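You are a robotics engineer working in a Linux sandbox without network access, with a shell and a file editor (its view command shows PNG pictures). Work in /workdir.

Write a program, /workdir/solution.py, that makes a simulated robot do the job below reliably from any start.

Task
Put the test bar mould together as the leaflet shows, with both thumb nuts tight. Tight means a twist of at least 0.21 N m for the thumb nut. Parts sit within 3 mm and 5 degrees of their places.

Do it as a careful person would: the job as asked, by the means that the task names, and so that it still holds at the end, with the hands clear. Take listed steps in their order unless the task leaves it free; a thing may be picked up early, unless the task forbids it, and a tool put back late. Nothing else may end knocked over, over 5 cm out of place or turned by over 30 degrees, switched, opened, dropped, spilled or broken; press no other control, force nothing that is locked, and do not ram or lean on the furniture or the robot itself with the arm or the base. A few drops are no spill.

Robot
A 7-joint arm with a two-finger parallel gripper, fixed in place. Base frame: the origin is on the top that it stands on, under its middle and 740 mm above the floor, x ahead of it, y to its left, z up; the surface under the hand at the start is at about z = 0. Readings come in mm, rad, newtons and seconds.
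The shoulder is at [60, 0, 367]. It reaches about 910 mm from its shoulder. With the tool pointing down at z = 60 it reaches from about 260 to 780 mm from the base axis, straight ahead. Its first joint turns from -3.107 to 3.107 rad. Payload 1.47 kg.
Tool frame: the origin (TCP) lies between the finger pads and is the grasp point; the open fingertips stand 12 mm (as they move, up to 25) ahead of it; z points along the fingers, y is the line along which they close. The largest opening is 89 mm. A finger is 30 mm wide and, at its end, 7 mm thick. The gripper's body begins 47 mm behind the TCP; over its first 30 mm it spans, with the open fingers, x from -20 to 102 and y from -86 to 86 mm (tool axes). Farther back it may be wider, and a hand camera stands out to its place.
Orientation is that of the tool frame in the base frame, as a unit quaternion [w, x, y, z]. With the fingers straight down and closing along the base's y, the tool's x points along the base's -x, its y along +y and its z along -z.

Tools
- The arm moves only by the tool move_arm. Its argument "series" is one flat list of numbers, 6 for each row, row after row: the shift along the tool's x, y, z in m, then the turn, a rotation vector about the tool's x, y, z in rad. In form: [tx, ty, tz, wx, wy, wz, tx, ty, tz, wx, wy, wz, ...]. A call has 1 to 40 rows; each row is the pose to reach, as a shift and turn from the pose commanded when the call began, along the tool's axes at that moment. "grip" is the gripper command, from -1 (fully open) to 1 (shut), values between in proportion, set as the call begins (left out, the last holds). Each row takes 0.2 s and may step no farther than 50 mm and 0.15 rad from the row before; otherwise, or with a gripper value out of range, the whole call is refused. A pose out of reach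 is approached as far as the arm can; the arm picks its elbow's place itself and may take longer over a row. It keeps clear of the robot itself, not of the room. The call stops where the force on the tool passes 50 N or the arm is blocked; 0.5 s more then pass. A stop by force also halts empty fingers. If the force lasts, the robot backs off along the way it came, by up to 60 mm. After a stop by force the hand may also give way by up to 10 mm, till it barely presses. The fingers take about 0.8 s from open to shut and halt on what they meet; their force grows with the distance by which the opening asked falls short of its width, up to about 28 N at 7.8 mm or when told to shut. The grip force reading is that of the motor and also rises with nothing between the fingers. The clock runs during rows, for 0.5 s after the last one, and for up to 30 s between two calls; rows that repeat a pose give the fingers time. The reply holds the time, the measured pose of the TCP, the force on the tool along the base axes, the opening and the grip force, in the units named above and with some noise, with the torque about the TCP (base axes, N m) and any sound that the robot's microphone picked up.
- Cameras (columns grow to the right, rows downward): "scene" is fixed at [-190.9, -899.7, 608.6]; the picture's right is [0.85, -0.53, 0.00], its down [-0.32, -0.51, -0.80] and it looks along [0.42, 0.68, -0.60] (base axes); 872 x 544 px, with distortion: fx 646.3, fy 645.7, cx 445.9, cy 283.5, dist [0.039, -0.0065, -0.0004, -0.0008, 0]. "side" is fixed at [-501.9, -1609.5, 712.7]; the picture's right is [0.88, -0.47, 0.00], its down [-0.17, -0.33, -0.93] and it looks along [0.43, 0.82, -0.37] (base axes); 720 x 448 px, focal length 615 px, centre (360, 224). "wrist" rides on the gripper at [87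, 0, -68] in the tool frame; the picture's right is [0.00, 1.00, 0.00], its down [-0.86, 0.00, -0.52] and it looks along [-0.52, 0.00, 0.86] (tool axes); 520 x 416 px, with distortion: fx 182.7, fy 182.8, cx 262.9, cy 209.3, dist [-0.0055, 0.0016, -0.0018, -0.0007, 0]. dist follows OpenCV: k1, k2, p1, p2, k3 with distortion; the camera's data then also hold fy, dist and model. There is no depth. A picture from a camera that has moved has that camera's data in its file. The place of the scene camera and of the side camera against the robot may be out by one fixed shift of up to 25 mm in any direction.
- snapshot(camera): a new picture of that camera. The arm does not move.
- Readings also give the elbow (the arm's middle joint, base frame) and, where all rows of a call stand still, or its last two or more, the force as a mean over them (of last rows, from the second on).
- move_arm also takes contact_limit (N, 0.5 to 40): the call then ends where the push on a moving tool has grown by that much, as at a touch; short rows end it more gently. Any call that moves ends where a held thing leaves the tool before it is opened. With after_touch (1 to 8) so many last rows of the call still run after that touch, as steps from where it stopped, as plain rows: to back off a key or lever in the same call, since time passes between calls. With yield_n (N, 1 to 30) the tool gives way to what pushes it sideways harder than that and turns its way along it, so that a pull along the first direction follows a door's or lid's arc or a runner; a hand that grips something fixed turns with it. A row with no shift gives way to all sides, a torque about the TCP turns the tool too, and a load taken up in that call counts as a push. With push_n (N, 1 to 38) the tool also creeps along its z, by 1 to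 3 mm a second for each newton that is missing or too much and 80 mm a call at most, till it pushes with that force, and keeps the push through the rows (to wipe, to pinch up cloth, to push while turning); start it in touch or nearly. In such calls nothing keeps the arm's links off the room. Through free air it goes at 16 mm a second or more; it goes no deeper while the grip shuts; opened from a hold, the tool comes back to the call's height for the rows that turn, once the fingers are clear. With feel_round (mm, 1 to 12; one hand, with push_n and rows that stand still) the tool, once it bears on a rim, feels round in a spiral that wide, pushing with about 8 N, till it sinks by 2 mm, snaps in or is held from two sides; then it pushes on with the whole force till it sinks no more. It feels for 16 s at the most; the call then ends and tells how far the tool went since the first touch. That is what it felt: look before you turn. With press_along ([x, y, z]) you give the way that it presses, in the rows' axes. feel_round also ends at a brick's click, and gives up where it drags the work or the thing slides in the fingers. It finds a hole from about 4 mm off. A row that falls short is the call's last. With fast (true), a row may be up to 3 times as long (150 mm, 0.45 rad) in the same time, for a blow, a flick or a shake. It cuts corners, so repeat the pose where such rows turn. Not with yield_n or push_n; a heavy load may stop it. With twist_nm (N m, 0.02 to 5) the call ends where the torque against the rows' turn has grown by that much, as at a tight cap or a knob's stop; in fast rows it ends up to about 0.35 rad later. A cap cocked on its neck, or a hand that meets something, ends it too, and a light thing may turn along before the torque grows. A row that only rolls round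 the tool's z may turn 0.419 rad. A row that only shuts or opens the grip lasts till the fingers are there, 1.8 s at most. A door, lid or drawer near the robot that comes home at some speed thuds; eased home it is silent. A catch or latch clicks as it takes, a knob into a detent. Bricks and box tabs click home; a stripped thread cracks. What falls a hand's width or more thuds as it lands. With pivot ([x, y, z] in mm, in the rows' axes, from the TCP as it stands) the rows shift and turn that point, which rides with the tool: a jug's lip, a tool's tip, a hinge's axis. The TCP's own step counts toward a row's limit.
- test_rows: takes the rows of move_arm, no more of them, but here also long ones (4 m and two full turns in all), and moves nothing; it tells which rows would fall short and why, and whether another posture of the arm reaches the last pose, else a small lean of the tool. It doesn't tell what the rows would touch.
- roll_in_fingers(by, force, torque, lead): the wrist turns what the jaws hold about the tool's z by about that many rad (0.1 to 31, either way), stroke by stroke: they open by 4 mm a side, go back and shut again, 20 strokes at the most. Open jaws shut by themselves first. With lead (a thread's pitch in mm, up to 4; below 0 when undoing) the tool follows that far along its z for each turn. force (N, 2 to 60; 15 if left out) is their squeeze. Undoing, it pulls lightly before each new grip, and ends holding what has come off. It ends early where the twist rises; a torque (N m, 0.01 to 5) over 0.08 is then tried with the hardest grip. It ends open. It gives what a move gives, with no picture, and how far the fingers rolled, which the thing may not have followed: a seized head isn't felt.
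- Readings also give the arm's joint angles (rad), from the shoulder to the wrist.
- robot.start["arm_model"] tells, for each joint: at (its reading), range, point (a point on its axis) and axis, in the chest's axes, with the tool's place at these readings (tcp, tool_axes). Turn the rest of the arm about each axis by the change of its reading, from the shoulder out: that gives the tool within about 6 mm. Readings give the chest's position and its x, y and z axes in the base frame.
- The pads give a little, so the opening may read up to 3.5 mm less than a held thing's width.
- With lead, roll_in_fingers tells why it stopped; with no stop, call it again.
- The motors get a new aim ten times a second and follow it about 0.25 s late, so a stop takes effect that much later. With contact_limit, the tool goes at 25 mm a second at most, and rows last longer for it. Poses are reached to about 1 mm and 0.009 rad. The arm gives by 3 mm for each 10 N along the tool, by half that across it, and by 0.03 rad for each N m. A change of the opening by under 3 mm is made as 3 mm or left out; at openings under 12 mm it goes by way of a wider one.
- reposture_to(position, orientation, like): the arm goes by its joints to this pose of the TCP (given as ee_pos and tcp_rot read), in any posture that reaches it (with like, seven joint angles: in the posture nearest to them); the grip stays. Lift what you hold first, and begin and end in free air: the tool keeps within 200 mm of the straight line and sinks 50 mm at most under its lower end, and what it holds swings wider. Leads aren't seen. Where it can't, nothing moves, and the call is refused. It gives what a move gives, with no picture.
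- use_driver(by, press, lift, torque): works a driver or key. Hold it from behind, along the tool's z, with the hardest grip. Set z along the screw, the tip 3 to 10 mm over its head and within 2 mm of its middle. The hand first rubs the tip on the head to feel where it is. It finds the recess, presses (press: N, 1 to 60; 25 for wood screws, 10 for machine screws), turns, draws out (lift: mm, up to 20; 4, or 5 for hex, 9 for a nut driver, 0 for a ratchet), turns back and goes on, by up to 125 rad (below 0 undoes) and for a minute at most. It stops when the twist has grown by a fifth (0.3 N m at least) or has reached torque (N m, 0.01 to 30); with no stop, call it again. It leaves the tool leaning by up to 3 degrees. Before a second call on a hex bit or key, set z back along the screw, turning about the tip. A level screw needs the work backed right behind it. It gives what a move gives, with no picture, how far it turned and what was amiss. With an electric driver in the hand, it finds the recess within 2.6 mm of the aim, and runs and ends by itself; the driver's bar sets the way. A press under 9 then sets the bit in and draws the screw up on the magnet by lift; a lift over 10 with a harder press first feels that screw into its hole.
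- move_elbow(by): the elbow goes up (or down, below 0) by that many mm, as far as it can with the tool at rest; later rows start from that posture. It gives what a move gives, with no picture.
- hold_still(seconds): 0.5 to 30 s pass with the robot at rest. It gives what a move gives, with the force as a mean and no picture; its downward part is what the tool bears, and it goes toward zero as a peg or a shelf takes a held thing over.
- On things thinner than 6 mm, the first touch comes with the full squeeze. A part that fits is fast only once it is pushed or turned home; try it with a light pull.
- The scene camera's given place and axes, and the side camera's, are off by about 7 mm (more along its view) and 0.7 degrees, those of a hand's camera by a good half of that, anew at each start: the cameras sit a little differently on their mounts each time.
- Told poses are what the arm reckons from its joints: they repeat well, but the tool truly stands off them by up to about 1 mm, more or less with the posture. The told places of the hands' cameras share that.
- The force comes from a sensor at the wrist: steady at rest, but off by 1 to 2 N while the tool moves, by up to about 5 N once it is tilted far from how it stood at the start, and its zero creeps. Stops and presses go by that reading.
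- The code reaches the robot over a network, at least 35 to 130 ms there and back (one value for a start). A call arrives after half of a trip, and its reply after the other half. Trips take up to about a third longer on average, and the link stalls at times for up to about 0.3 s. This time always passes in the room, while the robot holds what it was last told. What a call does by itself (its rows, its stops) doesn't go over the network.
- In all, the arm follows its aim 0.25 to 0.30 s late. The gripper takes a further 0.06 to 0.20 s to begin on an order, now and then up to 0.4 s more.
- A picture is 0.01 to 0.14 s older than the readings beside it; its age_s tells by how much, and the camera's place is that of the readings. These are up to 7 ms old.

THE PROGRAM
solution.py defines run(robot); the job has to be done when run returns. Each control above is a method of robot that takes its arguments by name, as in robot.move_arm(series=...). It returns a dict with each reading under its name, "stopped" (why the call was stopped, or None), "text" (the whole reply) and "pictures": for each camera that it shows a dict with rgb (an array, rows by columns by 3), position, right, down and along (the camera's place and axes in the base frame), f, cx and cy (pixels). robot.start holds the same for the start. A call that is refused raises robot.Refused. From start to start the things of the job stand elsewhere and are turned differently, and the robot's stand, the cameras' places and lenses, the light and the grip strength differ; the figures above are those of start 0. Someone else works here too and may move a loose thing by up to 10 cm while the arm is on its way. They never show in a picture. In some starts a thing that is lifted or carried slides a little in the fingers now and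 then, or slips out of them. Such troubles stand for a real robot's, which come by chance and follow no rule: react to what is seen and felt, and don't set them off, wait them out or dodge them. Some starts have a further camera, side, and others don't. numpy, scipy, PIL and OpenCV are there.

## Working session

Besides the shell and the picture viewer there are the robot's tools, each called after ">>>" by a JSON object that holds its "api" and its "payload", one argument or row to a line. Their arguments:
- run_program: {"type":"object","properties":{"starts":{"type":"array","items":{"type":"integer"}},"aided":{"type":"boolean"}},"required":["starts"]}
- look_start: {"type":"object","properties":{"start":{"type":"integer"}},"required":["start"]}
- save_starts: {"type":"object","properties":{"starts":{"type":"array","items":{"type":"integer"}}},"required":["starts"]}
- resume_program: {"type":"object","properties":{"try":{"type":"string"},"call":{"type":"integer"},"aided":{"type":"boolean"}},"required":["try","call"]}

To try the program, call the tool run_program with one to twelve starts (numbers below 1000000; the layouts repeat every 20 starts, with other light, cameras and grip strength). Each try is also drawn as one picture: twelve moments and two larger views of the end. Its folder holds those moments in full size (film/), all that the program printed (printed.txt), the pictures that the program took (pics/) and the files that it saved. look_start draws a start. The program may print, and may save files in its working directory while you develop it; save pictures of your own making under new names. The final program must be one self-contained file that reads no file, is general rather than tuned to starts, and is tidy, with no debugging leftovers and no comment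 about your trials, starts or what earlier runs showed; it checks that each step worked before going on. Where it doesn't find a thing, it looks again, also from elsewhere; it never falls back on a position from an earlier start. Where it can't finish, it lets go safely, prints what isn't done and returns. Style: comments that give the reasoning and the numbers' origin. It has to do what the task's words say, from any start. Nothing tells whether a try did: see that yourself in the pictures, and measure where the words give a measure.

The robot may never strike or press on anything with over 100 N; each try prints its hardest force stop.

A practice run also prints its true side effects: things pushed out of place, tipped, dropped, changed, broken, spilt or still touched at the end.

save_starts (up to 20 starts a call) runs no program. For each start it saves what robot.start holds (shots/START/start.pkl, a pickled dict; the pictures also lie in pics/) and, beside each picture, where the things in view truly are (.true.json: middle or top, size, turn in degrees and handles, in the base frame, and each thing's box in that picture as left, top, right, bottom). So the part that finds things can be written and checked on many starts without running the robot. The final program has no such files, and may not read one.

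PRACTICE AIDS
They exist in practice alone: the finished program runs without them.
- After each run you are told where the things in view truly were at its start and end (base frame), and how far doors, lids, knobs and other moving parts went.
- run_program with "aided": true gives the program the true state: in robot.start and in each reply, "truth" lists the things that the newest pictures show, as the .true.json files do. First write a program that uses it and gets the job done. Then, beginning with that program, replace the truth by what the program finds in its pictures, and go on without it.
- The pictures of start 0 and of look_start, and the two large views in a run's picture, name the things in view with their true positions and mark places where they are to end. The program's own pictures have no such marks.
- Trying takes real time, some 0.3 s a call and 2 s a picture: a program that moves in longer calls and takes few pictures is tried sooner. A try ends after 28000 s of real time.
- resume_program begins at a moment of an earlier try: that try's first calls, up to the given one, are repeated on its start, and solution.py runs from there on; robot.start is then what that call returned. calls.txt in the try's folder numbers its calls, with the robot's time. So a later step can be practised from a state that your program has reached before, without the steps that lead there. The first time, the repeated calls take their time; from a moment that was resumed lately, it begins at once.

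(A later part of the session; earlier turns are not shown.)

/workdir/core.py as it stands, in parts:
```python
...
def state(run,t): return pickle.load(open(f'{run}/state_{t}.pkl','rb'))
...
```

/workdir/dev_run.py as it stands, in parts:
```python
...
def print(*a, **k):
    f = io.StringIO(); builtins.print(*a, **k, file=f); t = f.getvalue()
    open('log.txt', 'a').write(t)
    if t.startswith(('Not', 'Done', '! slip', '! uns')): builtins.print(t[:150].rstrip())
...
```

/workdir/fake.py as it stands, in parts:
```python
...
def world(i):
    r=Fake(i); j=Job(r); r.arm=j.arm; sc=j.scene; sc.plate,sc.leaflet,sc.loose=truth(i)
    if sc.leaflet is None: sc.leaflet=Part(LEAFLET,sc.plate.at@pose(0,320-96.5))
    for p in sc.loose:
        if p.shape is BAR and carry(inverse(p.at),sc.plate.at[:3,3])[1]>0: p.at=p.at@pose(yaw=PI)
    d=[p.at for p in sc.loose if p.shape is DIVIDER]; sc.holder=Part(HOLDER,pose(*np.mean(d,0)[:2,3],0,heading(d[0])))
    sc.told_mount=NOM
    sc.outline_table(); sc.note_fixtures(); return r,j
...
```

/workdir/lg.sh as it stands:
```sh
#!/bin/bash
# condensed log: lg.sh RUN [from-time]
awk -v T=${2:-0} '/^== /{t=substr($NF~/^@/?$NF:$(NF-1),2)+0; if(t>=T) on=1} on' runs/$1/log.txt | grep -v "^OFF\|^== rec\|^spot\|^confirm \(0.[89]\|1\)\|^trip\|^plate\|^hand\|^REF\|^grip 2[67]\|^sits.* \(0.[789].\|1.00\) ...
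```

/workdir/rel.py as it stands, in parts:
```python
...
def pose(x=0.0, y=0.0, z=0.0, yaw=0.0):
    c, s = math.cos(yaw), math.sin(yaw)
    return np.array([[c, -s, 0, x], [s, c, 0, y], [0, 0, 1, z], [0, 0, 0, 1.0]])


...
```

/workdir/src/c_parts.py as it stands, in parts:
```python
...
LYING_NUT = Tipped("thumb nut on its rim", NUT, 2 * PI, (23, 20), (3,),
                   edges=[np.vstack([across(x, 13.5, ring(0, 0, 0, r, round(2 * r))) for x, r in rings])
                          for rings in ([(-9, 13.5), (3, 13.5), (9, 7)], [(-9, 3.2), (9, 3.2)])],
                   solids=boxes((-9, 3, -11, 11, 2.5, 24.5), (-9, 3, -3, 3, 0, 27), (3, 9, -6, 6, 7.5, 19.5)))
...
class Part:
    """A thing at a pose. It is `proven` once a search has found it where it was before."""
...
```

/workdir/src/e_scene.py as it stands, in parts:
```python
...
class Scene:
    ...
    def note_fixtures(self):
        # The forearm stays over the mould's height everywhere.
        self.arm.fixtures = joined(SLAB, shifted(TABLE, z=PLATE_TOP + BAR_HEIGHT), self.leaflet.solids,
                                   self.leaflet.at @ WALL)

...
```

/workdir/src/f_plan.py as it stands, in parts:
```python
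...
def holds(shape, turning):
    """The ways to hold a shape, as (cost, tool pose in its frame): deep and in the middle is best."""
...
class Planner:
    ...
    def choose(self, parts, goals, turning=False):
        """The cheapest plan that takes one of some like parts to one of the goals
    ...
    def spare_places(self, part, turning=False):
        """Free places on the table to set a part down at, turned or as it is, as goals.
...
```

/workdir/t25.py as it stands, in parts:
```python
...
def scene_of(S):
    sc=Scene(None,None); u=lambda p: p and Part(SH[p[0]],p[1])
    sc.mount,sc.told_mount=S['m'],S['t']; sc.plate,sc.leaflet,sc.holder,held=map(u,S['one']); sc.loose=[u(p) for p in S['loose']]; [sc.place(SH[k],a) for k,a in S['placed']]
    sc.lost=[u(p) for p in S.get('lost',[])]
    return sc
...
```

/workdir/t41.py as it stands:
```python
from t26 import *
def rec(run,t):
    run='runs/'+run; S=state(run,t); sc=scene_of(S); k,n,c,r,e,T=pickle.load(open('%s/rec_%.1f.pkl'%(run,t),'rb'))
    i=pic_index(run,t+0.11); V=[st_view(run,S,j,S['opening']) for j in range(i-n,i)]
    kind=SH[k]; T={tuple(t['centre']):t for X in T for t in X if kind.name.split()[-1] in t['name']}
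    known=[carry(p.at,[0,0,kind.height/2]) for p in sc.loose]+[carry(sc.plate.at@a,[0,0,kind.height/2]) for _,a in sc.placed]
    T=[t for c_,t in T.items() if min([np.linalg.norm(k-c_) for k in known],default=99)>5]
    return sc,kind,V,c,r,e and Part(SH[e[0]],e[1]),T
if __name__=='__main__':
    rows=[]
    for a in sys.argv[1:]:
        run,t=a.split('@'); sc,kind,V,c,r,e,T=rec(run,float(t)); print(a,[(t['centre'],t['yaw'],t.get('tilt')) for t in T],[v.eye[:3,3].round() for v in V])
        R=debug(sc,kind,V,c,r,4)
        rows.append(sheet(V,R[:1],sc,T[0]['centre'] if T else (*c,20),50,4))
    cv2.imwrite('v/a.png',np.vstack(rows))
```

```bash
cd /workdir && python t41.py 051_start143@716.5 051_start143@780.7 2>&1 | cut -c1-250; cat t26.py | head -60
```

```text
051_start143@716.5 [([237.0, -658.0, 9.0], 156.0, 90)] [array([ 218., -544.,  251.]), array([ 140., -421.,  292.]), array([  27., -671.,  234.])]
lying stop blo [ 236. -656.    0.] -> [236.30 -659.64 -0.78|0.000 -0.000 -1.977] e38 sh0.80 n260 gap-0.8 low-0.8 ov0.00 [ 1.147 -0.064 -0.995]
lying stop blo [ 245. -659.    4.] -> [236.31 -659.66 -0.82|0.000 -0.000 -1.978] e38 sh0.80 n260 gap-0.8 low-0.8 ov0.00 [ 1.147 -0.064 -0.988]
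lying stop blo [ 236. -659.    0.] -> [236.35 -659.43 -0.75|-0.000 -0.000 1.164] e34 sh0.78 n274 gap-0.7 low-0.7 ov0.00 [ 1.148 -0.066 -0.995]
lying stop blo [ 245. -659.    4.] -> [236.40 -659.45 -0.81|-0.000 -0.000 1.163] e34 sh0.78 n274 gap-0.8 low-0.8 ov0.00 [ 1.148 -0.066 -0.995]
051_start143@780.7 [([100.0, -451.0, 19.0], -179.0, 180)] [array([ 184., -590.,  178.]), array([  41., -355.,  220.]), array([   4., -510.,  220.])]
upturned stop  [ 100. -450.    0.] -> [99.36 -451.06 0.29|0.000 -0.000 0.015] e70 sh0.96 n228 gap0.3 low0.3 ov0.00 [ 1.011  0.003 -0.944]
upturned stop  [ 100. -450.    0.] -> [99.35 -451.04 0.25|-0.000 -0.000 1.585] e70 sh0.96 n228 gap0.2 low0.2 ov0.00 [ 1.011  0.005 -0.944]
upturned stop  [  91. -450.    2.] -> [99.36 -451.05 0.27|0.000 -0.000 -1.556] e70 sh0.96 n228 gap0.3 low0.3 ov0.00 [ 1.011  0.005 -0.944]
upturned stop  [ 109. -450.    2.] -> [99.35 -451.05 0.25|-0.000 -0.000 1.586] e70 sh0.96 n228 gap0.3 low0.3 ov0.00 [ 1.011  0.005 -0.944]
from t33 import *
def debug(sc,kind,V,c,radius=115,top=6,extra=[]):
    others=joined(SLAB,sc.solids()); out=[]; V=sc.sifted(kind,V)
    field=EdgeField(V,np.array(c[:2],float),radius,kind.radius+25,np.arange(0,100,3.),others,3)
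    for shape,at in [(s,at) for s in STANCES[kind] for at in seek_fallen(s,field,True)]+extra:
            p=Part(shape,at); e=sc.evidence(p,V,others)[0]; sh,n=match(p,V,others); solid=joined(TABLE,FOOT,others)
            out.append((n*(sh-.55)+1000*any(at is a for _,a in extra),'%s %s -> %s e%.0f sh%.2f n%d gap%.1f low%.1f ov%.2f'%(shape.name[:14],at[:3,3].round(),six(p.at),e,sh,n,clearance(p.solids,solid),lowest(p.solids),overlap(p.solids,solid)),tint(p,V,others),p))
    out.sort(key=lambda o:-o[0])
    for o in out[:top]: print(o[1],o[2])
    return [o[3] for o in out]
if __name__=='__main__':
    sc,kind,c,V=load('032_start16',98.7,'recognise end bar [261. 162.]')
    debug(sc,kind,V,c,extra=[(BAR,twist([264.38,158.73,15.46,-0.557,0.052,0.169]))])
    # the divider that stood on end
    run='runs/032_start9'; S=state(run,771.2); sc=scene_of(S); i=pic_index(run,946.5)
    V=[st_view(run,S,k,33) for k in range(i-4,i-1)]; E=SH['divider on end']
    R=debug(sc,DIVIDER,V,(350,-350),extra=[(E,pose(350,-350,0,y)) for y in (0,PI/2)],top=5)
    cv2.imwrite('v/a.png',sheet(V,R[:1],sc,(350,-350,65),110,2))
```

View /workdir/v/a.png

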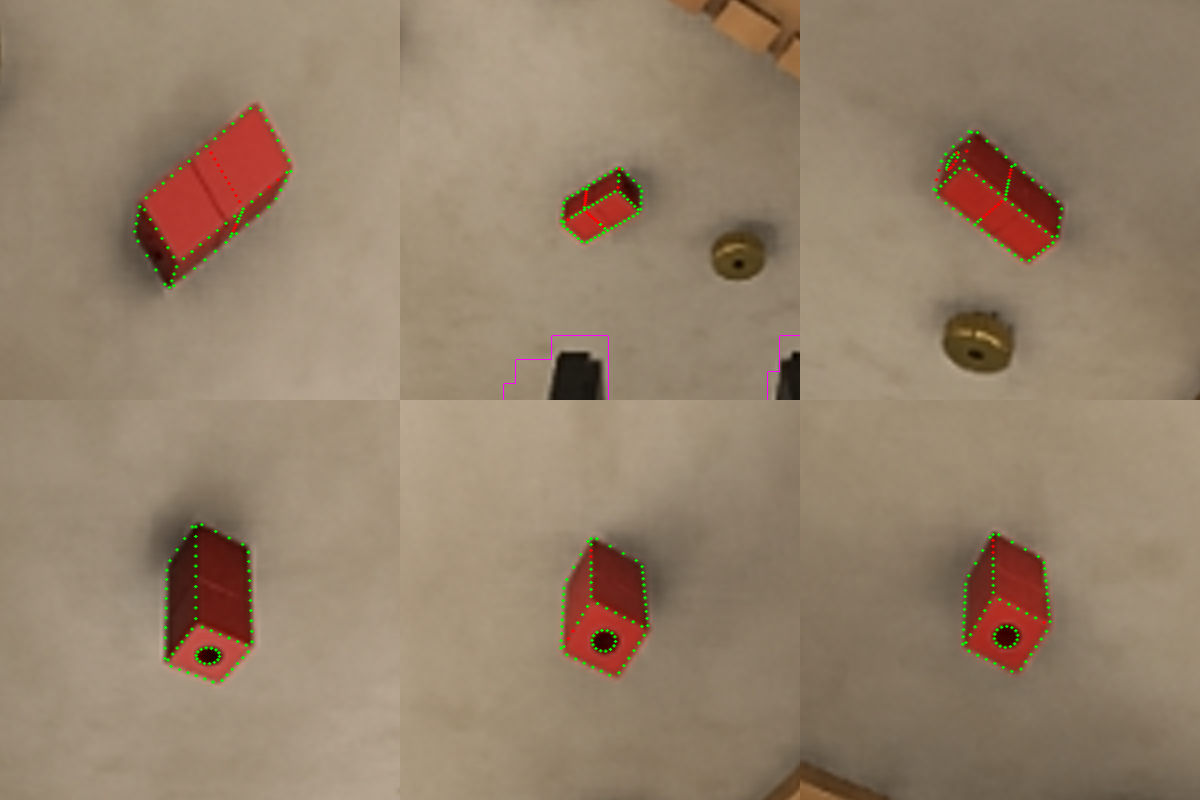

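```bash
cd /workdir && grep -B1 -h "true \[.*, 1[678][0-9])" runs/0[345]*/log.txt | grep -v '^--' | grep -A1 -E "recognise (stop|thumb)" | grep -v '^--' | cut -c1-200 | head -60; cat t43.py
```

```text
from t41 import *
import io,contextlib
for pat in sys.argv[2:]:
  for f in sorted(glob.glob('runs/%s*/rec_*.pkl'%pat),key=lambda f:(f.split('/')[1],float(f.split('_')[-1][:-4]))):
    run,t=f.split('/')[1],float(f.split('_')[-1][:-4]); k=pickle.load(open(f,'rb'))
    if sys.argv[1]!='all' and not any(w in k[0] for w in sys.argv[1].split(',')): continue
    sc,kind,V,c,r,e,T=rec(run,t); t0=time.time(); o=io.StringIO()
    with contextlib.redirect_stdout(o): R=sc.recognise(kind,V,c,r,e)
    s=o.getvalue(); s=re.findall(r"\('(\d+)', '[^']*', '([\d.]+)'",s)
    print(run[4:],t,kind.name[-5:],r,[(list(map(int,t['centre'])),t.get('tilt')) for t in T],'->',R and (R[0].shape.name[:7],R[0].solids[0][:3,3].round().tolist(),int(math.degrees(math.acos(min(1,R[0].at[2,2]))))),s,'%.0fs'%(time.time()-t0),flush=True)
```

```bash
cd /workdir && W=170 ./lg.sh 051_start140 | sed 's/AIM[^|]*|//' | grep -E "^(==|TA|!|inject|recog|  true|drag|plan|SHORT|OFF)" | cut -c1-150 | head -150
```

```text
== end bar @55.0 
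plan 1.2 end bar (243.6,-4.5,0.0|0.9) [3.52 0 -31.76|0 -0.300 0] (77.0,0.0,18.0|90.0) 0
TA: the part has left the fingers
== setback @118.9 
! dropped end bar [ 238. -327.   57.]
recognise end bar [ 238. -327.] 3 [('72', 'end bar', '0.99', '[240.59 -326.58 18.27|-0 -0 0.001]')]
  true [([240, -327, 29], -90, 0)] found [ 241. -327.   29.]
plan 0.7 end bar (240.6,-326.6,18.3|0.1) [0 0 -34.42|0 0 0] (77.0,0.0,18.0|90.0) 0
== end bar @174.9 
plan 4.8 end bar (190.4,-65.4,0.0|2.1) [-20.54 0 -32.62|0 -0.500 0] (-77.0,0.0,18.0|-90.0) 0
TA: the part has left the fingers
== setback @212.2 
! dropped end bar [ 240. -172.   52.]
recognise end bar [ 240. -172.] 3 [('76', 'end bar', '0.94', '[240.74 -172.04 18.30|-0 -0 3.140]')]
  true [([240, -172, 29], 90, 0)] found [ 241. -172.   29.]
plan 0.9 end bar (240.7,-172.0,18.3|179.9) [-1.78 0 -36.38|-0.235 -0 -3.133] (-77.0,0.0,18.0|-90.0) 0
== inspect @274.3 
== divider @282.8 
plan 0.1 divider (388.3,-449.0,11.5|98.2) [0 0 -34.67|0 0 0] (0.0,-52.0,18.0|180.0) 0
== divider @320.9 
plan 1.4 divider (356.7,-453.8,11.5|-81.8) [7.00 0 -34.67|0 0 0] (0.0,-26.0,18.0|180.0) 0
== divider @360.5 
plan 2.3 divider (293.4,-463.2,11.5|-81.7) [-5.98 0 -41.64|0 -0.150 0] (0.0,0.0,18.0|0.0) 0
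== divider @399.8 
plan 2.1 divider (261.7,-467.7,11.5|-81.7) [10.24 0 -38.00|0 -0.300 0] (0.0,26.0,18.0|0.0) 0
TA: the part has left the fingers
== setback @416.2 
! dropped divider [ 261. -467.   86.]
recognise divider [ 261. -467.] 3 [('50', 'divider', '0.93', '[261.06 -467.70 11.70|-0 0 1.709]'), ('21', 'ts side', '0.87', '[257.85 -467.99 23.14|-0
  true [([261, -468, 23], -82, 0), ([325, -459, 10], -82, 0)] found [ 261. -468.   23.]
plan 2.1 divider (261.1,-467.7,11.7|-82.1) [10.24 0 -38.00|0 -0.300 0] (0.0,26.0,18.0|0.0) 0
== divider @475.0 
plan 1.4 divider (325.1,-458.4,11.5|-81.8) [0 0 -34.67|0 0 0] (0.0,52.0,18.0|180.0) 0
inject divider [0 0] [ 329. -410.   87.] in plate [160.  89.]
TA: the part has left the fingers
== setback @492.9 
! dropped divider [ 328. -410.   87.]
recognise divider [ 328. -410.] 3 [('58', 'ts side', '0.99', '[336.04 -413.13 18.51|-0 -0 2.026]'), ('40', 'ts side', '0.87', '[339.48 -420.18 18.50|-
  true [([336, -414, 22], -64, 90), ([325, -459, 10], -82, 0)] found [ 336. -413.   22.]
plan 4.3 divider on its side (336.0,-413.1,18.5|116.1) [-32.00 0 -25.96|-0 -0 -3.142] (53.5,55.0,83.0|-90.0) 0
recognise divider [ 292. -303.] 3 [('103', ' on end', '0.88', '[291.35 -302.67 18.51|-0 0 -1.550]')]
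  true [([291, -304, 83], -180, 90), ([325, -459, 10], -82, 0)] found [ 291. -303.   84.]
plan 1.8 divider on end (291.3,-302.7,18.5|91.2) [-19.37 0 -75.95|0 1.000 0] (-64.6,159.7,11.0|97.3) 0
recognise divider [ 400. -250.] 3 [('66', 'divider', '0.93', '[400.29 -231.03 -0.82|-0 -0 -1.567]'), ('16', 'divider', '0.70', '[400.33 -246.95 -0.85|
  true [([400, -232, 11], -90, 180)] found [ 400. -231.   11.]
plan 1.4 divider (400.3,-231.0,0.0|90.2) [0 0 -34.67|0 0 0] (0.0,52.0,18.0|180.0) 0
== inspect @710.4 
== stop block @727.5 
plan 0.7 stop block (199.7,-500.2,-0.0|-28.9) [0 0 -54.00|0 0 0] (40.0,-39.0,18.0|-90.0) 0
inject stop block [ 0.26 -0.77] [ 183. -419.   96.] in plate [170. -57.]
TA: the part has left the fingers
== setback @750.3 
! dropped stop block [ 220. -409.   93.]
recognise stop block [ 220. -409.] 3 []
  true [([170, -561, 9], -171, 90)] found []
recognise stop block [ 178. -547.] 3 [('52', 'p block', '0.86', '[170.16 -560.79 1.08|0 -0 -1.884]')]
  true [([170, -561, 9], -171, 90)] found [ 170. -561.    9.]
plan 7.2 lying stop block (170.2,-560.8,0.0|-108.0) [-6.88 0 -39.04|-0.701 -0 -3.062] (169.4,-108.7,19.0|97.3) 0
recognise stop block [ 125. -425.] 3 [('62', 'p block', '0.91', '[125.09 -424.28 0.16|0 -0 -2.356]'), ('20', 'p block', '0.75', '[125.05 -424.31 0.11|
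  true [([125, -425, 19], 45, 0)] found [ 125. -424.   19.]
plan 0.7 stop block (139.7,-529.5,-0.0|153.4) [0 0 -54.00|0 0 0] (40.0,-39.0,18.0|-90.0) 0
== stop block @902.2 
plan 1.6 stop block (241.1,-568.8,-0.0|-56.4) [2.06 0 -57.32|0 -0.300 0] (15.0,-13.0,18.0|-90.0) 0
TA: the part has left the fingers
== setback @932.2 
! dropped stop block [ 227. -265.   32.]
recognise stop block [ 227. -265.] 3 [('44', 'p block', '0.99', '[228.03 -264.71 18.08|-0 -0 -0.034]'), ('15', 'p block', '0.74', '[228.04 -264.73 18.
  true [([228, -265, 37], 178, 0)] found [ 228. -265.   37.]
plan 1.9 stop block (228.0,-264.7,18.1|178.0) [2.06 0 -57.32|0 -0.300 0] (15.0,-13.0,18.0|-90.0) 0
== stop block @978.6 
plan 1.7 stop block (125.1,-424.3,0.0|-45.0) [2.06 0 -57.32|0 -0.300 0] (-10.0,13.0,18.0|-90.0) 0
TA: the part has left the fingers
== setback @1006.7 
! dropped stop block [ 253. -240.   30.]
recognise stop block [ 253. -240.] 3 [('40', 'p block', '0.99', '[253.00 -239.57 18.15|-0 -0 1.599]'), ('15', 'p block', '0.75', '[252.99 -239.59 18.1
  true [([253, -240, 37], -89, 0)] found [ 253. -240.   37.]
plan 1.9 stop block (253.0,-239.6,18.2|-178.4) [2.06 0 -57.32|0 -0.300 0] (-10.0,13.0,18.0|-90.0) 0
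== inspect @1053.5 
== clamp strap @1068.2 
plan 2.2 clamp strap (365.9,59.6,0.0|0.1) [8.00 0 -26.12|0 0 0] (77.0,0.0,40.0|90.0) 0
== clamp strap @1102.9 
plan 2.4 clamp strap (321.5,148.1,-0.0|171.5) [-1.41 0 -28.08|0 0.150 0] (-77.0,0.0,40.0|-90.0) 0
inject clamp strap [0 0] [345.  99.  85.] in plate [-349.  105.]
TA: the part has left the fingers
== setback @1124.9 
! dropped clamp strap [345. 100.  85.]
recognise clamp strap [345. 100.] 3 [('157', 'p strap', '0.99', '[348.72 103.28 0.31|-0 -0 2.272]')]
  true [([349, 103, 5], -140, 0)] found [349. 103.   5.]
plan 2.4 clamp strap (348.7,103.3,0.0|-49.8) [8.00 0 -26.12|0 0 0] (-77.0,0.0,40.0|90.0) 0
TA: the part has left the fingers
== setback @1201.8 
! dropped clamp strap [ 240. -173.   50.]
recognise clamp strap [ 240. -173.] 3 [('100', 'p strap', '0.95', '[240.67 -172.18 40.33|0 0 -0.004]')]
  true [] found [ 241. -172.   45.]
plan 3.9 clamp strap (240.7,-172.2,40.3|179.8) [-8.00 0 -26.12|0 0 0] (-77.0,0.0,40.0|-90.0) 0
== inspect @1267.2 
== thumb nut @1281.5 
plan 2.1 thumb nut (195.0,-651.8,0.0|-119.9) [0 0 -30.82|0 0 0] (77.0,0.0,56.0|0.0) 0
== tighten @1313.4 
== thumb nut @1435.2 
plan 2.2 thumb nut (356.8,-587.0,0.0|49.9) [0 0 -30.82|0 0 0] (-77.0,0.0,56.0|30.0) 0
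inject thumb nut [0.7  0.53] [ 276. -277.  103.] in plate [27. 36.]
TA: the part has left the fingers
== setback @1466.4 
! dropped thumb nut [ 255. -270.   85.]
recognise thumb nut [ 255. -270.] 3 [('28', 'its rim', '0.89', '[279.15 -252.45 33.57|0.021 0.020 -1.593]'), ('20', 'its rim', '0.85', '[279.77 -246.4
  true [([279, -253, 46], 180, 90)] found [ 279. -250.   47.]
drag (279.2,-252.4,33.6|-91.3) [-3.63 0 48.75|1.262 2.851 0.016] [170.   0.]
recognise thumb nut [ 449. -253.] 3 []
  true [([279, -253, 46], 180, 90)] found []
recognise thumb nut [ 283. -251.] 3 [('36', 'its rim', '0.89', '[279.41 -252.69 33.31|0 0 -1.577]')]
  true [([279, -253, 46], 180, 90)] found [ 279. -250.   47.]
drag (279.4,-252.7,33.3|-90.3) [-3.00 0 48.76|-2.862 1.295 -0] [110.   0.]
recognise thumb nut [ 390. -252.] 3 [('27', 'its rim', '0.88', '[279.20 -252.69 33.78|0.001 0.001 -1.594]')]
  true [([279, -253, 46], 179, 90)] found [ 279. -250.   47.]
drag (279.2,-252.7,33.8|-91.3) [-3.03 0 48.76|-2.872 1.271 -0.002] [170.   0.]
recognise thumb nut [ 450. -252.] 3 []
  true [([279, -253, 46], 179, 90)] found []
recognise thumb nut [ 280. -246.] 3 [('40', 'its rim', '0.93', '[279.63 -252.33 33.18|0 0 -1.553]'), ('13', 'its rim', '0.79', '[279.53 -246.12 33.34|
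  true [([279, -253, 46], 179, 90)] found [ 280. -249.   47.]
drag (279.6,-252.3,33.2|-89.0) [-0.90 0 48.76|1.328 2.847 0] [110.   0.]
recognise thumb nut [ 389. -253.] 3 [('33', 'its rim', '0.89', '[279.23 -252.30 33.50|0 0 -1.588]')]
  true [([279, -253, 46], 180, 90)] found [ 279. -249.   47.]
drag (279.2,-252.3,33.5|-91.0) [-0.90 0 48.76|1.278 2.870 0] [170.   0.]
recognise thumb nut [ 449. -253.] 3 []
  true [([279, -253, 46], 180, 90)] found []
recognise thumb nut [ 279. -247.] 3 [('33', 'its rim', '0.87', '[279.45 -252.09 33.90|0 0 -1.598]'), ('15', 'its rim', '0.79', '[279.58 -246.02 33.69|
  true [([279, -253, 46], 180, 90)] found [ 280. -249.   47.]
drag (279.4,-252.1,33.9|-91.5) [-0.90 0 48.76|1.263 2.876 0] [170.   0.]
recognise thumb nut [ 449. -252.] 3 []
  true [([279, -252, 46], 179, 90)] found []
recognise thumb nut [ 287. -246.] 3 [('30', 'its rim', '0.87', '[279.51 -252.09 33.46|0 0 -1.574]'), ('16', 'its rim', '0.79', '[279.44 -246.09 33.44|
  true [([279, -252, 46], 179, 90)] found [ 280. -249.   47.]
drag (279.5,-252.1,33.5|-90.2) [-0.90 0 48.76|1.297 2.861 0] [110.   0.]
recognise thumb nut [ 390. -252.] 3 [('30', 'its rim', '0.86', '[278.51 -251.73 34.16|-0 -0 -1.571]')]
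  true [([279, -252, 47], 180, 90)] found [ 279. -249.   48.]
drag (278.5,-251.7,34.2|-90.0) [-0.13 -3.30 52.68|2.664 -1.214 0.540] [170.   0.]
TA: no way was found to take the thumb nut
== setback @1943.7 
recognise thumb nut [ 450. -255.] 3 []
  true [([279, -252, 47], 180, 90)] found []
recognise thumb nut [ 280. -249.] 3 [('32', 'its rim', '0.88', '[279.71 -251.63 33.87|0 0 -1.550]')]
  true [([279, -252, 47], 180, 90)] found [ 280. -249.   47.]
drag (279.7,-251.6,33.9|-88.8) [-0.90 0 48.76|1.329 2.847 0] [170.   0.]
recognise thumb nut [ 449. -252.] 3 []
  true [([279, -252, 47], 180, 90)] found []
recognise thumb nut [ 287. -246.] 3 [('41', 'its rim', '0.94', '[279.11 -251.71 33.22|-0 -0 -1.563]'), ('25', 'its rim', '0.83', '[279.04 -245.60 33.2
  true [([279, -252, 47], 180, 90)] found [ 279. -249.   47.]
drag (279.1,-251.7,33.2|-89.6) [-0.90 0 48.76|-1.312 -2.854 0] [170.   0.]
recognise thumb nut [ 449. -252.] 3 []
```

```bash
cd /workdir && W=170 ./lg.sh 051_start140 2200 | sed 's/AIM[^|]*|//' | grep -E "^(==|TA|!|inject|  true|drag|plan|SHORT|OFF)" | cut -c1-130 | tail -50; cat t61.py; grep -h -B1 "^  true" runs/0[345]*/log.txt | grep -A1 -E "^recognise (stop|thumb)" | grep -B1 -E ", (1[5-8][0-9])\)" | grep -v '^--' | cut -c1-190
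```

```text
  true [([279, -252, 47], 180, 90)] found []
  true [([279, -252, 47], 180, 90)] found [ 279. -248.   48.]
drag (279.2,-251.3,34.1|-90.2) [-0.12 -3.28 52.68|2.668 -1.207 0.541] [170.   0.]
  true [([279, -252, 47], 180, 90)] found []
  true [([279, -252, 47], 180, 90)] found [ 280. -248.   47.]
drag (279.8,-251.3,33.6|-88.5) [-0.90 0 48.76|-1.336 -2.843 0] [170.   0.]
  true [([279, -252, 47], 180, 90)] found []
  true [([279, -252, 47], 180, 90)] found [ 279. -249.   47.]
drag (279.4,-251.7,33.4|-89.7) [-0.90 0 48.76|1.307 2.857 0] [110.   0.]
  true [([279, -252, 46], 179, 90)] found [ 279. -248.   47.]
drag (279.1,-251.2,33.6|-90.6) [-0.10 -3.26 52.68|2.672 -1.199 0.542] [170.   0.]
  true [([279, -252, 46], 180, 90)] found []
  true [([279, -252, 46], 180, 90)] found [ 280. -248.   47.]
drag (279.8,-251.3,33.7|-88.9) [-0.90 0 48.76|1.325 2.848 0] [170.   0.]
TA: no way was found to take the thumb nut
== setback @2571.8 
  true [([279, -251, 47], 180, 90)] found []
  true [([279, -251, 47], 180, 90)] found [ 279. -247.   47.]
drag (279.4,-250.2,33.8|-88.2) [-0.22 -3.37 52.68|2.643 -1.248 0.536] [170.   0.]
  true [([279, -251, 47], 179, 90)] found []
  true [([279, -251, 47], 179, 90)] found [ 280. -247.   47.]
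drag (279.6,-250.5,33.6|-88.8) [-0.19 -3.34 52.68|2.652 -1.234 0.537] [170.   0.]
  true [([279, -251, 47], 179, 90)] found []
  true [([279, -251, 47], 179, 90)] found [ 279. -247.   47.]
drag (279.4,-250.5,33.0|-89.0) [-0.18 -3.34 52.68|2.653 -1.231 0.538] [110.   0.]
  true [([279, -251, 46], 179, 90)] found [ 279. -248.   47.]
drag (279.2,-250.6,33.5|-91.2) [-0.05 -3.23 52.68|2.682 -1.183 0.544] [170.   0.]
  true [([279, -251, 46], 179, 90)] found []
  true [([279, -251, 46], 179, 90)] found [ 280. -248.   47.]
drag (279.9,-250.7,33.5|-89.2) [-0.16 -3.32 52.68|2.657 -1.226 0.539] [110.   0.]
  true [([279, -251, 46], 179, 90)] found [ 279. -248.   47.]
drag (279.4,-250.7,33.7|-89.9) [-0.13 -3.29 52.68|2.665 -1.211 0.540] [170.   0.]
  true [([279, -251, 47], 180, 90)] found []
  true [([279, -251, 47], 180, 90)] found [ 279. -248.   46.]
drag (279.1,-250.7,33.0|-90.9) [-0.08 -3.25 52.68|2.677 -1.191 0.543] [-13. -32.]
  true [([279, -257, 47], -171, 47)] found [ 280. -254.   49.]
drag (280.6,-246.7,37.0|-94.3) [-19.45 0 42.33|2.473 1.051 0.967] [170.   0.]
TA: no way was found to take the thumb nut
== setback @3132.7 
  true [([279, -260, 43], -164, 0)] found []
  true [([279, -260, 43], -164, 0)] found [ 279. -259.   43.]
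plan 6.9 thumb nut (279.1,-259.5,34.2|-177.4) [4.01 0 -34.97|0 -0.500 0] (-77.0,0.0,56.0|60.0) 0
== tighten @3226.8 
from fake import *
from t25 import scene_of
S=state('runs/049_start74',976.6); r,j=world(14); sc=scene_of(S); sc.robot=r; sc.arm=j.arm; j.scene=j.planner.scene=sc; j.arm.table=S['table']
n,at,sc.leaflet.at=pickle.load(open('t60.pkl','rb')); sc.note_fixtures(); p=Part(SH[n],at); sc.loose.append(p); print(n)
seat=sc.vacant(BLOCK,dict(seats())[BLOCK])[0]
P=j.planner
t=time.time()
print(P.choose([p],BLOCK.alike([(0,seat)])) is not None,time.time()-t)
print(P.choose([p],P.spare_places(p)) is not None,time.time()-t)
try: print(P.drag(p))
except Setback as e: print(e)
```

```bash
cd /workdir && cat ed.py fake.py | head -80; ls runs/051_start140 | grep -E "state_1[45]"; cat t25.py | head -30
```

```text
A,B,C,D,E,F,G=['/workdir/src/'+n for n in ('a_geom.py','b_robot.py','c_parts.py','d_see.py','e_scene.py','f_plan.py','g_job.py')]
def sub(f,a,b,n=1):
    s=open(f).read(); assert s.count(a)>=1,(f,a); assert n==0 or s.count(a)==n,(f,a,s.count(a)); open(f,'w').write(s.replace(a,b))
def between(f,a,b,new):
    s=open(f).read(); assert s.count(a)==1,(a,s.count(a)); i=s.index(a); j=s.index(b,i+1) if b else len(s); open(f,'w').write(s[:i]+new+s[j:])
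from core import *
import sys,time,io
class Fake:
    class Refused(Exception): pass
    def __init__(s,i):
        s.start=pickle.load(open(f'/workdir/shots/{i}/start.pkl','rb')); s.lim=np.array(s.start['arm_model']['range'])
        s.q=np.array(s.start['joint angles']); s.T=forward(s.q[None])[0][0]; s.gap=89; s.n=0; s.log=[]; s.width=0
    def reply(s):
        return dict(tcp_rot=np.roll(Rotation.from_matrix(s.T[:3,:3]).as_quat(),1),ee_pos=s.T[:3,3].copy(),force=[0,0,0],torque=[0,0,0],finger_gap=s.gap,stopped=None,text='every row is in reach',**{'joint angles':s.q})
    def move_arm(s,series,grip=None,**k):
        r=np.array(series).reshape(-1,6)*[1e3,1e3,1e3,1,1,1]; T0=s.arm.aim
        for x in r:
            s.T=T0@twist(x); q,c=postures(s.T,s.lim,SLAB)
            if len(q): s.q=q[np.abs(q-s.q).sum(1).argmin()]
        if grip is not None: s.gap=max(s.width,(1-grip)/2*89)
        return s.reply()
    def test_rows(s,series): s.n+=1; return s.reply()
    def reposture_to(s,position,orientation,like):
        s.q=np.array(like); s.T=np.eye(4); s.T[:3,:3]=Rotation.from_quat(np.roll(orientation,-1)).as_matrix(); s.T[:3,3]=position; s.log.append(position); return s.reply()
def world(i):
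    r=Fake(i); j=Job(r); r.arm=j.arm; sc=j.scene; sc.plate,sc.leaflet,sc.loose=truth(i)
    if sc.leaflet is None: sc.leaflet=Part(LEAFLET,sc.plate.at@pose(0,320-96.5))
    for p in sc.loose:
        if p.shape is BAR and carry(inverse(p.at),sc.plate.at[:3,3])[1]>0: p.at=p.at@pose(yaw=PI)
    d=[p.at for p in sc.loose if p.shape is DIVIDER]; sc.holder=Part(HOLDER,pose(*np.mean(d,0)[:2,3],0,heading(d[0])))
    sc.told_mount=NOM
    sc.outline_table(); sc.note_fixtures(); return r,j
if __name__=='__main__':
  for i in map(int,sys.argv[1:]):
    r,j=world(i); sc=j.scene; arm=j.arm; out=[]; t=time.time()
    for shape,places in seats():
        for seat in sorted(places,key=lambda at:(sc.plate.at@at)[0,3]):
            parts=[p for p in sc.loose if p.shape is shape]; part=parts[0]
            goals=[(0,seat)]+([(z/3,pose(z=z)@seat) for z in (4,8,12,15)] if shape is DIVIDER else [])
            r.width=0; arm.grip(shape.opening); r.n=0
            with contextlib.redirect_stdout(io.StringIO()) as f: plan=j.planner.choose(parts,shape.alike(goals))
            msg=shape.name.split()[-1][:3]
            if plan:
                part,part.at,hold,goal=plan; msg+='%.0f'%float(f.getvalue().split()[1]); r.log=[]
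                t0=time.time(); f2=io.StringIO()
                try:
                  with contextlib.redirect_stdout(f2):
                    j.travel(part.at@hold); msg+=':%d'%len(r.log); r.log=[]; arm.move(part.at@hold); r.width=shape.width; arm.grip(0); j.note_hold(part,hold); sc.loose.remove(part); j.rise()
                    aside=sc.plate.at@shifted(goal,x=-goal[0,3])@hold; o=aside[:2,3]-SHOULDER[:2]
                    arm.travel(sc.obstacles(),j.over(shifted(aside,*(25*o/np.linalg.norm(o))))); j.travel(sc.plate.at@goal@hold); msg+='%d'%len(r.log); arm.move(sc.plate.at@goal@hold)
                except Setback as e: msg+=' NOWAY'
                msg+=''.join('[%s]'%l.split()[1] for l in f2.getvalue().splitlines() if l.startswith('trip') and l.split()[1]!='80')+'/%.0fs'%(time.time()-t0)
                j.note_hold(None); j.rise()
            else: msg+=' NOPLAN'
            if part in sc.loose: sc.loose.remove(part)
            sc.place(shape,seat)
            if shape is NUT:
                with contextlib.redirect_stdout(io.StringIO()) as f: a,b=j.planner.stroke(seat)
                msg+=' s%s/%.1f'%(f.getvalue().split()[1],angle_between(a,b))
            out.append(msg)
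    print(i,round(time.time()-t),' '.join(out),flush=True)
state_1435.2.pkl
state_1466.4.pkl
state_1481.0.pkl
state_1541.7.pkl
state_1567.3.pkl
from core import *
import sys,time
def scene_of(S):
    sc=Scene(None,None); u=lambda p: p and Part(SH[p[0]],p[1])
    sc.mount,sc.told_mount=S['m'],S['t']; sc.plate,sc.leaflet,sc.holder,held=map(u,S['one']); sc.loose=[u(p) for p in S['loose']]; [sc.place(SH[k],a) for k,a in S['placed']]
    sc.lost=[u(p) for p in S.get('lost',[])]
    return sc
def near_views(run,t,n,opening,c,far=260):
    run='runs/'+run; S=state(run,t); i=pic_index(run,t); V=[st_view(run,S,k,opening) for k in range(i,min(i+n,len(wrist_files(run))))]
    return S,[v for v in V if np.linalg.norm(v.eye[:3,3]-c)<far and abs(v.pixels(np.array([c],float))[0]-[260,170]).max()<170]
def sheet(V,parts,sc,c,r=70,k=3):
    row=[]
    for v in V:
        u=np.clip(v.pixels(np.array([c],float))[0].astype(int)-r,0,[520-2*r,416-2*r]); row.append(overlay(v,parts,joined(SLAB,sc.solids()),k,(*u,*(u+2*r))))
    return np.hstack(row+[row[0]*0]*(3-len(row)))
if __name__=='__main__':
  rows=[]
  for run,t,op,c,kind in [('028_start14',527.7,40,(311,-154,10),NUT),('028_start10',418.7,30,(265,-331,10),BLOCK),('028_start2',None,46,(273,69,20),BAR)]:
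    if t is None: t=[float(f.split('_')[-1][:-4]) for f in glob.glob('runs/'+run+'/state_*')]; t=min(x for x in t if x>119)
    S,V=near_views(run,t,12,op,c,330); V=V[:3]; sc=scene_of(S); t0=time.time()
    print(run,t,len(V),[v.eye[:3,3].round() for v in V])
    R=sc.recognise(kind,V,np.array(c[:2],float),115,Part(kind,pose(*c[:2],85))); print('%.1fs'%(time.time()-t0))
    rows.append(sheet(V,R[:1],sc,R[0].at[:3,3] if R else c))
  cv2.imwrite('v/a.png',np.vstack(rows))
```

```bash
cd /workdir && cat > t62.py <<'E'
from fake import *
from t25 import scene_of
S=state('runs/051_start140',1481.0)
for deps in ((23,20),(23,20,17.5),(23,20,18,16)):
  LYING_NUT.depths=deps; holds.cache_clear()
  for z in (33.0,33.6,34.2):
    r,j=world(0); sc=scene_of(S); sc.robot=r; sc.arm=j.arm; j.scene=j.planner.scene=sc; j.arm.table=S['table']; sc.note_fixtures()
    p=Part(LYING_NUT,pose(279.3,-252.4,z,-1.58)); sc.loose.append(p); P=j.planner
    t=time.time(); print(deps,z)
    a=P.choose([p],P.spare_places(p,True),True)
    b=a or P.choose([p],P.spare_places(p))
    print(' ',a is not None,b is not None,round(time.time()-t))
E
python t62.py; sed -n 1,140p src/b_robot.py
```

```text
(23, 20) 33.0
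  False False 1
(23, 20) 33.6
  False False 1
(23, 20) 34.2
  False False 1
(23, 20, 17.5) 33.0
  False False 1
(23, 20, 17.5) 33.6
  False False 1
(23, 20, 17.5) 34.2
  False False 1
(23, 20, 18, 16) 33.0
  False False 1
(23, 20, 18, 16) 33.6
  False False 1
(23, 20, 18, 16) 34.2
  False False 1

# ----------------------------------------------------------------- the robot

SHOULDER, REACH = np.array([60.0, 0.0, 367.0]), 910.0
# Link lengths as robot.start["arm_model"] gives them: shoulder to elbow, elbow
# to wrist, wrist to TCP, each in the frame of the joint before it.
UPPER_ARM = np.array([52.5, 0.0, 293.0])
FOREARM = np.array([-77.5, 0.0, 342.5])
WRIST_TO_TCP = np.array([-76.0, 0.0, 247.0])
# The stand's slab overhangs the table, and a post rises from its back corner.
SLAB = boxes((-140, 139, -131, 218, 68, 100))
POST_AT = np.array([-105.0, 185.0])
FOREARM_BOX = boxes((-130, -25, -55, 55, 0, 392))
FOREARM_AXIS = np.linspace(FOREARM * [1, 0, 0.25], FOREARM, 4)
FULL_OPENING = 89.0
# The opening may read this much less than a held thing's width.
PAD_GIVE = 3.5
# The gripper's outline in the tool frame, as test_rows reckons with it.
BODY = boxes((-24, 24, -52, 52, -72, -47), (-38, 38, -53, 53, -160, -72),
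             (-56, -38, -18, 18, -128, -72), (-48, 48, -48, 48, -295, -160))
CAMERA = boxes((68, 109, -16, 16, -105, -60), (38, 90, -8, 8, -130, -85))


def tip_ahead(opening):
    """How far the fingertips stand ahead of the TCP: they swing on 55 mm links,
    from 12 mm when fully open to 25 mm."""
    return math.sqrt(55 ** 2 - (opening / 2 - 9) ** 2) - 30.0


def finger_boxes(opening):
    half, tip, spans = opening / 2, tip_ahead(opening), []
    for side in (-1, 1):
        spans += [(-15, 15, side * half, side * (half + 8), tip - 7, tip),
                  (-15, 15, side * half, side * (half + 13), -10, tip - 7),
                  (-15, 15, side * half, side * (half + 21), -20, -10),
                  (-17, 17, side * half * 0.8, side * (40 + 0.27 * opening), -30, -20),
                  (-17, 17, side * half * 0.6, side * (55 + 0.38 * opening), -100, -30)]
    return boxes(*spans)


def hand_boxes(*openings):
    return joined(BODY, CAMERA, *map(finger_boxes, openings))


def stand_boxes(tool):
    """The slab, and the arm's round column as a box that faces the tool."""
    towards = math.atan2(tool[1, 3], tool[0, 3] - SHOULDER[0])
    return joined(SLAB, pose(*SHOULDER[:2], 0, towards) @ boxes((-60, 66, -52, 52, 100, 440)))


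def about(axis, angles):
    """Rotation matrices about y (axis 1) or z (axis 2) for an array of angles."""
    angles = np.asarray(angles, float)
    i, j = (axis + 1) % 3, (axis + 2) % 3
    out = np.zeros(angles.shape + (3, 3))
    out[..., axis, axis] = 1
    out[..., i, i] = out[..., j, j] = np.cos(angles)
    out[..., j, i] = np.sin(angles)
    out[..., i, j] = -np.sin(angles)
    return out


def forward(q):
    """Poses of the tool and of the forearm (at the elbow) for rows of joint angles."""
    upper = about(2, q[:, 0]) @ about(1, q[:, 1]) @ about(2, q[:, 2])
    fore = upper @ about(1, q[:, 3])
    wrist = fore @ about(2, q[:, 4]) @ about(1, q[:, 5])
    tool, forearm = np.tile(np.eye(4), (2, len(q), 1, 1))
    forearm[:, :3, :3], forearm[:, :3, 3] = fore, SHOULDER + upper @ UPPER_ARM
    tool[:, :3, :3] = wrist @ about(2, q[:, 6] + PI)
    tool[:, :3, 3] = forearm[:, :3, 3] + fore @ FOREARM + wrist @ WRIST_TO_TCP
    return tool, forearm


def postures(tool, limits, fixtures):
    """All postures that reach a tool pose with the forearm clear of some fixtures, and a cost
    for each. The last joint is the free one: given its angle, the other six follow in closed form."""
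    q7 = np.arange(limits[6, 0], limits[6, 1], 0.02)
    wrist = tool[:3, :3] @ about(2, -q7 - PI)
    span = tool[:3, 3] - wrist @ WRIST_TO_TCP - SHOULDER
    upper_len, fore_len = np.linalg.norm(UPPER_ARM), np.linalg.norm(FOREARM)
    bend = ((span ** 2).sum(1) - upper_len ** 2 - fore_len ** 2) / (2 * upper_len * fore_len)
    q4 = np.arccos(np.clip(bend, -1, 1)) + math.acos(UPPER_ARM @ FOREARM / (upper_len * fore_len))
    in_fore = about(1, -q4) @ UPPER_ARM + FOREARM
    in_wrist = np.einsum('nij,ni->nj', wrist, span)
    sine = -in_wrist[:, 1] / in_fore[:, 0]
    real = (np.abs(bend) < 1) & (np.abs(sine) < 1)
    found = []
    for q5 in (np.arcsin(np.clip(sine, -1, 1)), PI - np.arcsin(np.clip(sine, -1, 1))):
        q6 = (np.arctan2(in_fore[:, 0] * np.cos(q5), in_fore[:, 2])
              - np.arctan2(in_wrist[:, 0], in_wrist[:, 2]))
        upper = wrist @ about(1, -q6) @ about(2, -q5) @ about(1, -q4)
        for sign in (1, -1):
            found.append(np.c_[np.arctan2(sign * upper[:, 1, 2], sign * upper[:, 0, 2]),
                               sign * np.arccos(np.clip(upper[:, 2, 2], -1, 1)),
                               np.arctan2(sign * upper[:, 2, 1], -sign * upper[:, 2, 0]),
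                               q4, q5, q6, q7][real])
    q = (np.concatenate(found) + PI) % (2 * PI) - PI
    room = np.minimum(q - limits[:, 0], limits[:, 1] - q)
    q, room = q[room.min(1) > 0.045], room[room.min(1) > 0.045]
    forearms = forward(q)[1]
    elbow = forearms[:, :3, 3]
    to_fixtures = distances(elbow[:, None] + FOREARM_AXIS @ forearms[:, :3, :3].transpose(0, 2, 1), fixtures).min(1)
    bulge = SHOULDER + 75 * np.c_[-np.sin(q[:, 0]), np.cos(q[:, 0]), np.zeros(len(q))]
    housing = carry(tool, [(0, 0, z) for z in (-130, -210, -290)])
    to_housing = np.linalg.norm(bulge[:, None] - housing, axis=2).min(1)
    # Wanted: room in every joint, little twist, the shoulder's bulge away from the
    # wrist, room for the forearm (60 mm thick round its axis, 100 at its motors), and
    # the elbow high, clear of the post and not swung back (a wall may be near).
    cost = (np.maximum(0, 1 - room / [0.3, 0.3, 0.3, 0.15, 0.3, 0.3, 0.35]) ** 2 @ [3, 3, 3, 10, 3, 3, 3]
            + 0.5 * q[:, 2] ** 2 + 0.08 * q[:, 4] ** 2 + (np.maximum(0, 180 - to_housing) / 22) ** 2
            + (np.maximum(0, 120 - to_fixtures) / 18) ** 2 + (np.maximum(0, 430 - elbow[:, 2]) / 70) ** 2
            + (np.maximum(0, 190 - np.linalg.norm(elbow[:, :2] - POST_AT, axis=1)) / 40) ** 2
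            + 3 * np.maximum(0, -q[:, 1] - 0.5) ** 2 + 4 * np.maximum(0, 0.45 - q[:, 3]) + 1.5 * (q[:, 5] < 0))
    usable = (cost < cost.min(initial=math.inf) + 15) & (to_fixtures > 60)
    return q[usable], cost[usable]


def postures_along(tools, limits, fixtures):
    """The postures for the first of some tool poses, each with the highest cost that
    it meets in going straight on through the others. On a straight line the robot
    moves its joints as little as it can, so each step leads to the nearest posture."""
    first, cost = postures(tools[0], limits, fixtures)
    q = first
    for tool in steps_through(tools, 28, 0.4):
        further, strain = postures(tool, limits, fixtures)
        if not len(further) or not len(first):
            return first[:0], cost[:0]
        leaps = cdist(q, further)
        nearest = leaps.argmin(1)
        # A leap means a singular posture or a joint at its end.
        q, cost = further[nearest], np.maximum(cost, strain[nearest] + (np.maximum(0, leaps.min(1) - 0.45) / 0.18) ** 2)
    return first, cost


def sweep(start, end):
    return np.linspace(start, end, int(np.abs(end - start).max() / 0.08) + 3)


def thinned(q, cost, spacing, most):
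```

```bash
cd /workdir && cat > t62.py <<'E'
from fake import *
from t25 import scene_of
S=state('runs/051_start140',1481.0)
for deps in ((23,20),(23,20,17.5)):
  LYING_NUT.depths=deps; holds.cache_clear()
  for x,y in ((3,39),(30,39),(-35,39),(0,-39),(-30,-13),(30,13)):
    r,j=world(0); sc=scene_of(S); sc.robot=r; sc.arm=j.arm; j.scene=j.planner.scene=sc; j.arm.table=S['table']; sc.note_fixtures()
    p=Part(LYING_NUT,sc.plate.at@pose(x,y,33.5,0.02)); sc.loose.append(p); P=j.planner
    t=time.time(); print(deps,x,y,p.at[:3,3].round())
    a=P.choose([p],P.spare_places(p,True),True)
    b=a or P.choose([p],P.spare_places(p))
    print(' ',a is not None,b is not None,round(time.time()-t))
E
python t62.py
```

```text
(23, 20) 3 39 [ 279. -252.   33.]
  False False 1
(23, 20) 30 39 [ 279. -279.   33.]
  False False 1
(23, 20) -35 39 [ 279. -214.   33.]
  False False 1
(23, 20) 0 -39 [ 201. -249.   34.]
  False False 1
(23, 20) -30 -13 [ 227. -219.   34.]
  False False 1
(23, 20) 30 13 [ 253. -279.   33.]
  False False 1
(23, 20, 17.5) 3 39 [ 279. -252.   33.]
  False False 1
(23, 20, 17.5) 30 39 [ 279. -279.   33.]
  False False 1
(23, 20, 17.5) -35 39 [ 279. -214.   33.]
  False False 1
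(23, 20, 17.5) 0 -39 [ 201. -249.   34.]
  False False 1
(23, 20, 17.5) -30 -13 [ 227. -219.   34.]
  False False 1
(23, 20, 17.5) 30 13 [ 253. -279.   33.]
  False False 1
```

```bash
cd /workdir && sed -i 's/for deps in .*/for deps in ((23,20,15),):/' t62.py && python t62.py
```

```text
(23, 20, 15) 3 39 [ 279. -252.   33.]
  False False 1
(23, 20, 15) 30 39 [ 279. -279.   33.]
plan 5.8 thumb nut on its rim (279.2,-279.4,33.5|-88.9) [-18.52 -0.00 -38.49|-0.883 -0.000 -3.015] (-261.2,234.4,9.0|97.3) 0
  True True 2
(23, 20, 15) -35 39 [ 279. -214.   33.]
plan 6.2 thumb nut on its rim (279.3,-214.4,33.5|-88.9) [-18.52 -0.00 -38.49|-0.883 -0.000 -3.015] (-261.2,234.4,9.0|97.3) 0
  True True 2
(23, 20, 15) 0 -39 [ 201. -249.   34.]
plan 6.9 thumb nut on its rim (201.3,-249.3,33.5|-88.9) [-21.49 0.00 -35.53|0.000 1.000 0.000] (-265.1,224.9,9.0|97.3) 0
  True True 1
(23, 20, 15) -30 -13 [ 227. -219.   34.]
plan 8.0 thumb nut on its rim (227.3,-219.3,33.5|-88.9) [-20.14 -0.00 -38.05|-1.107 -0.000 -2.940] (-261.2,234.4,9.0|97.3) 0
  True True 2
(23, 20, 15) 30 13 [ 253. -279.   33.]
  False False 1
```

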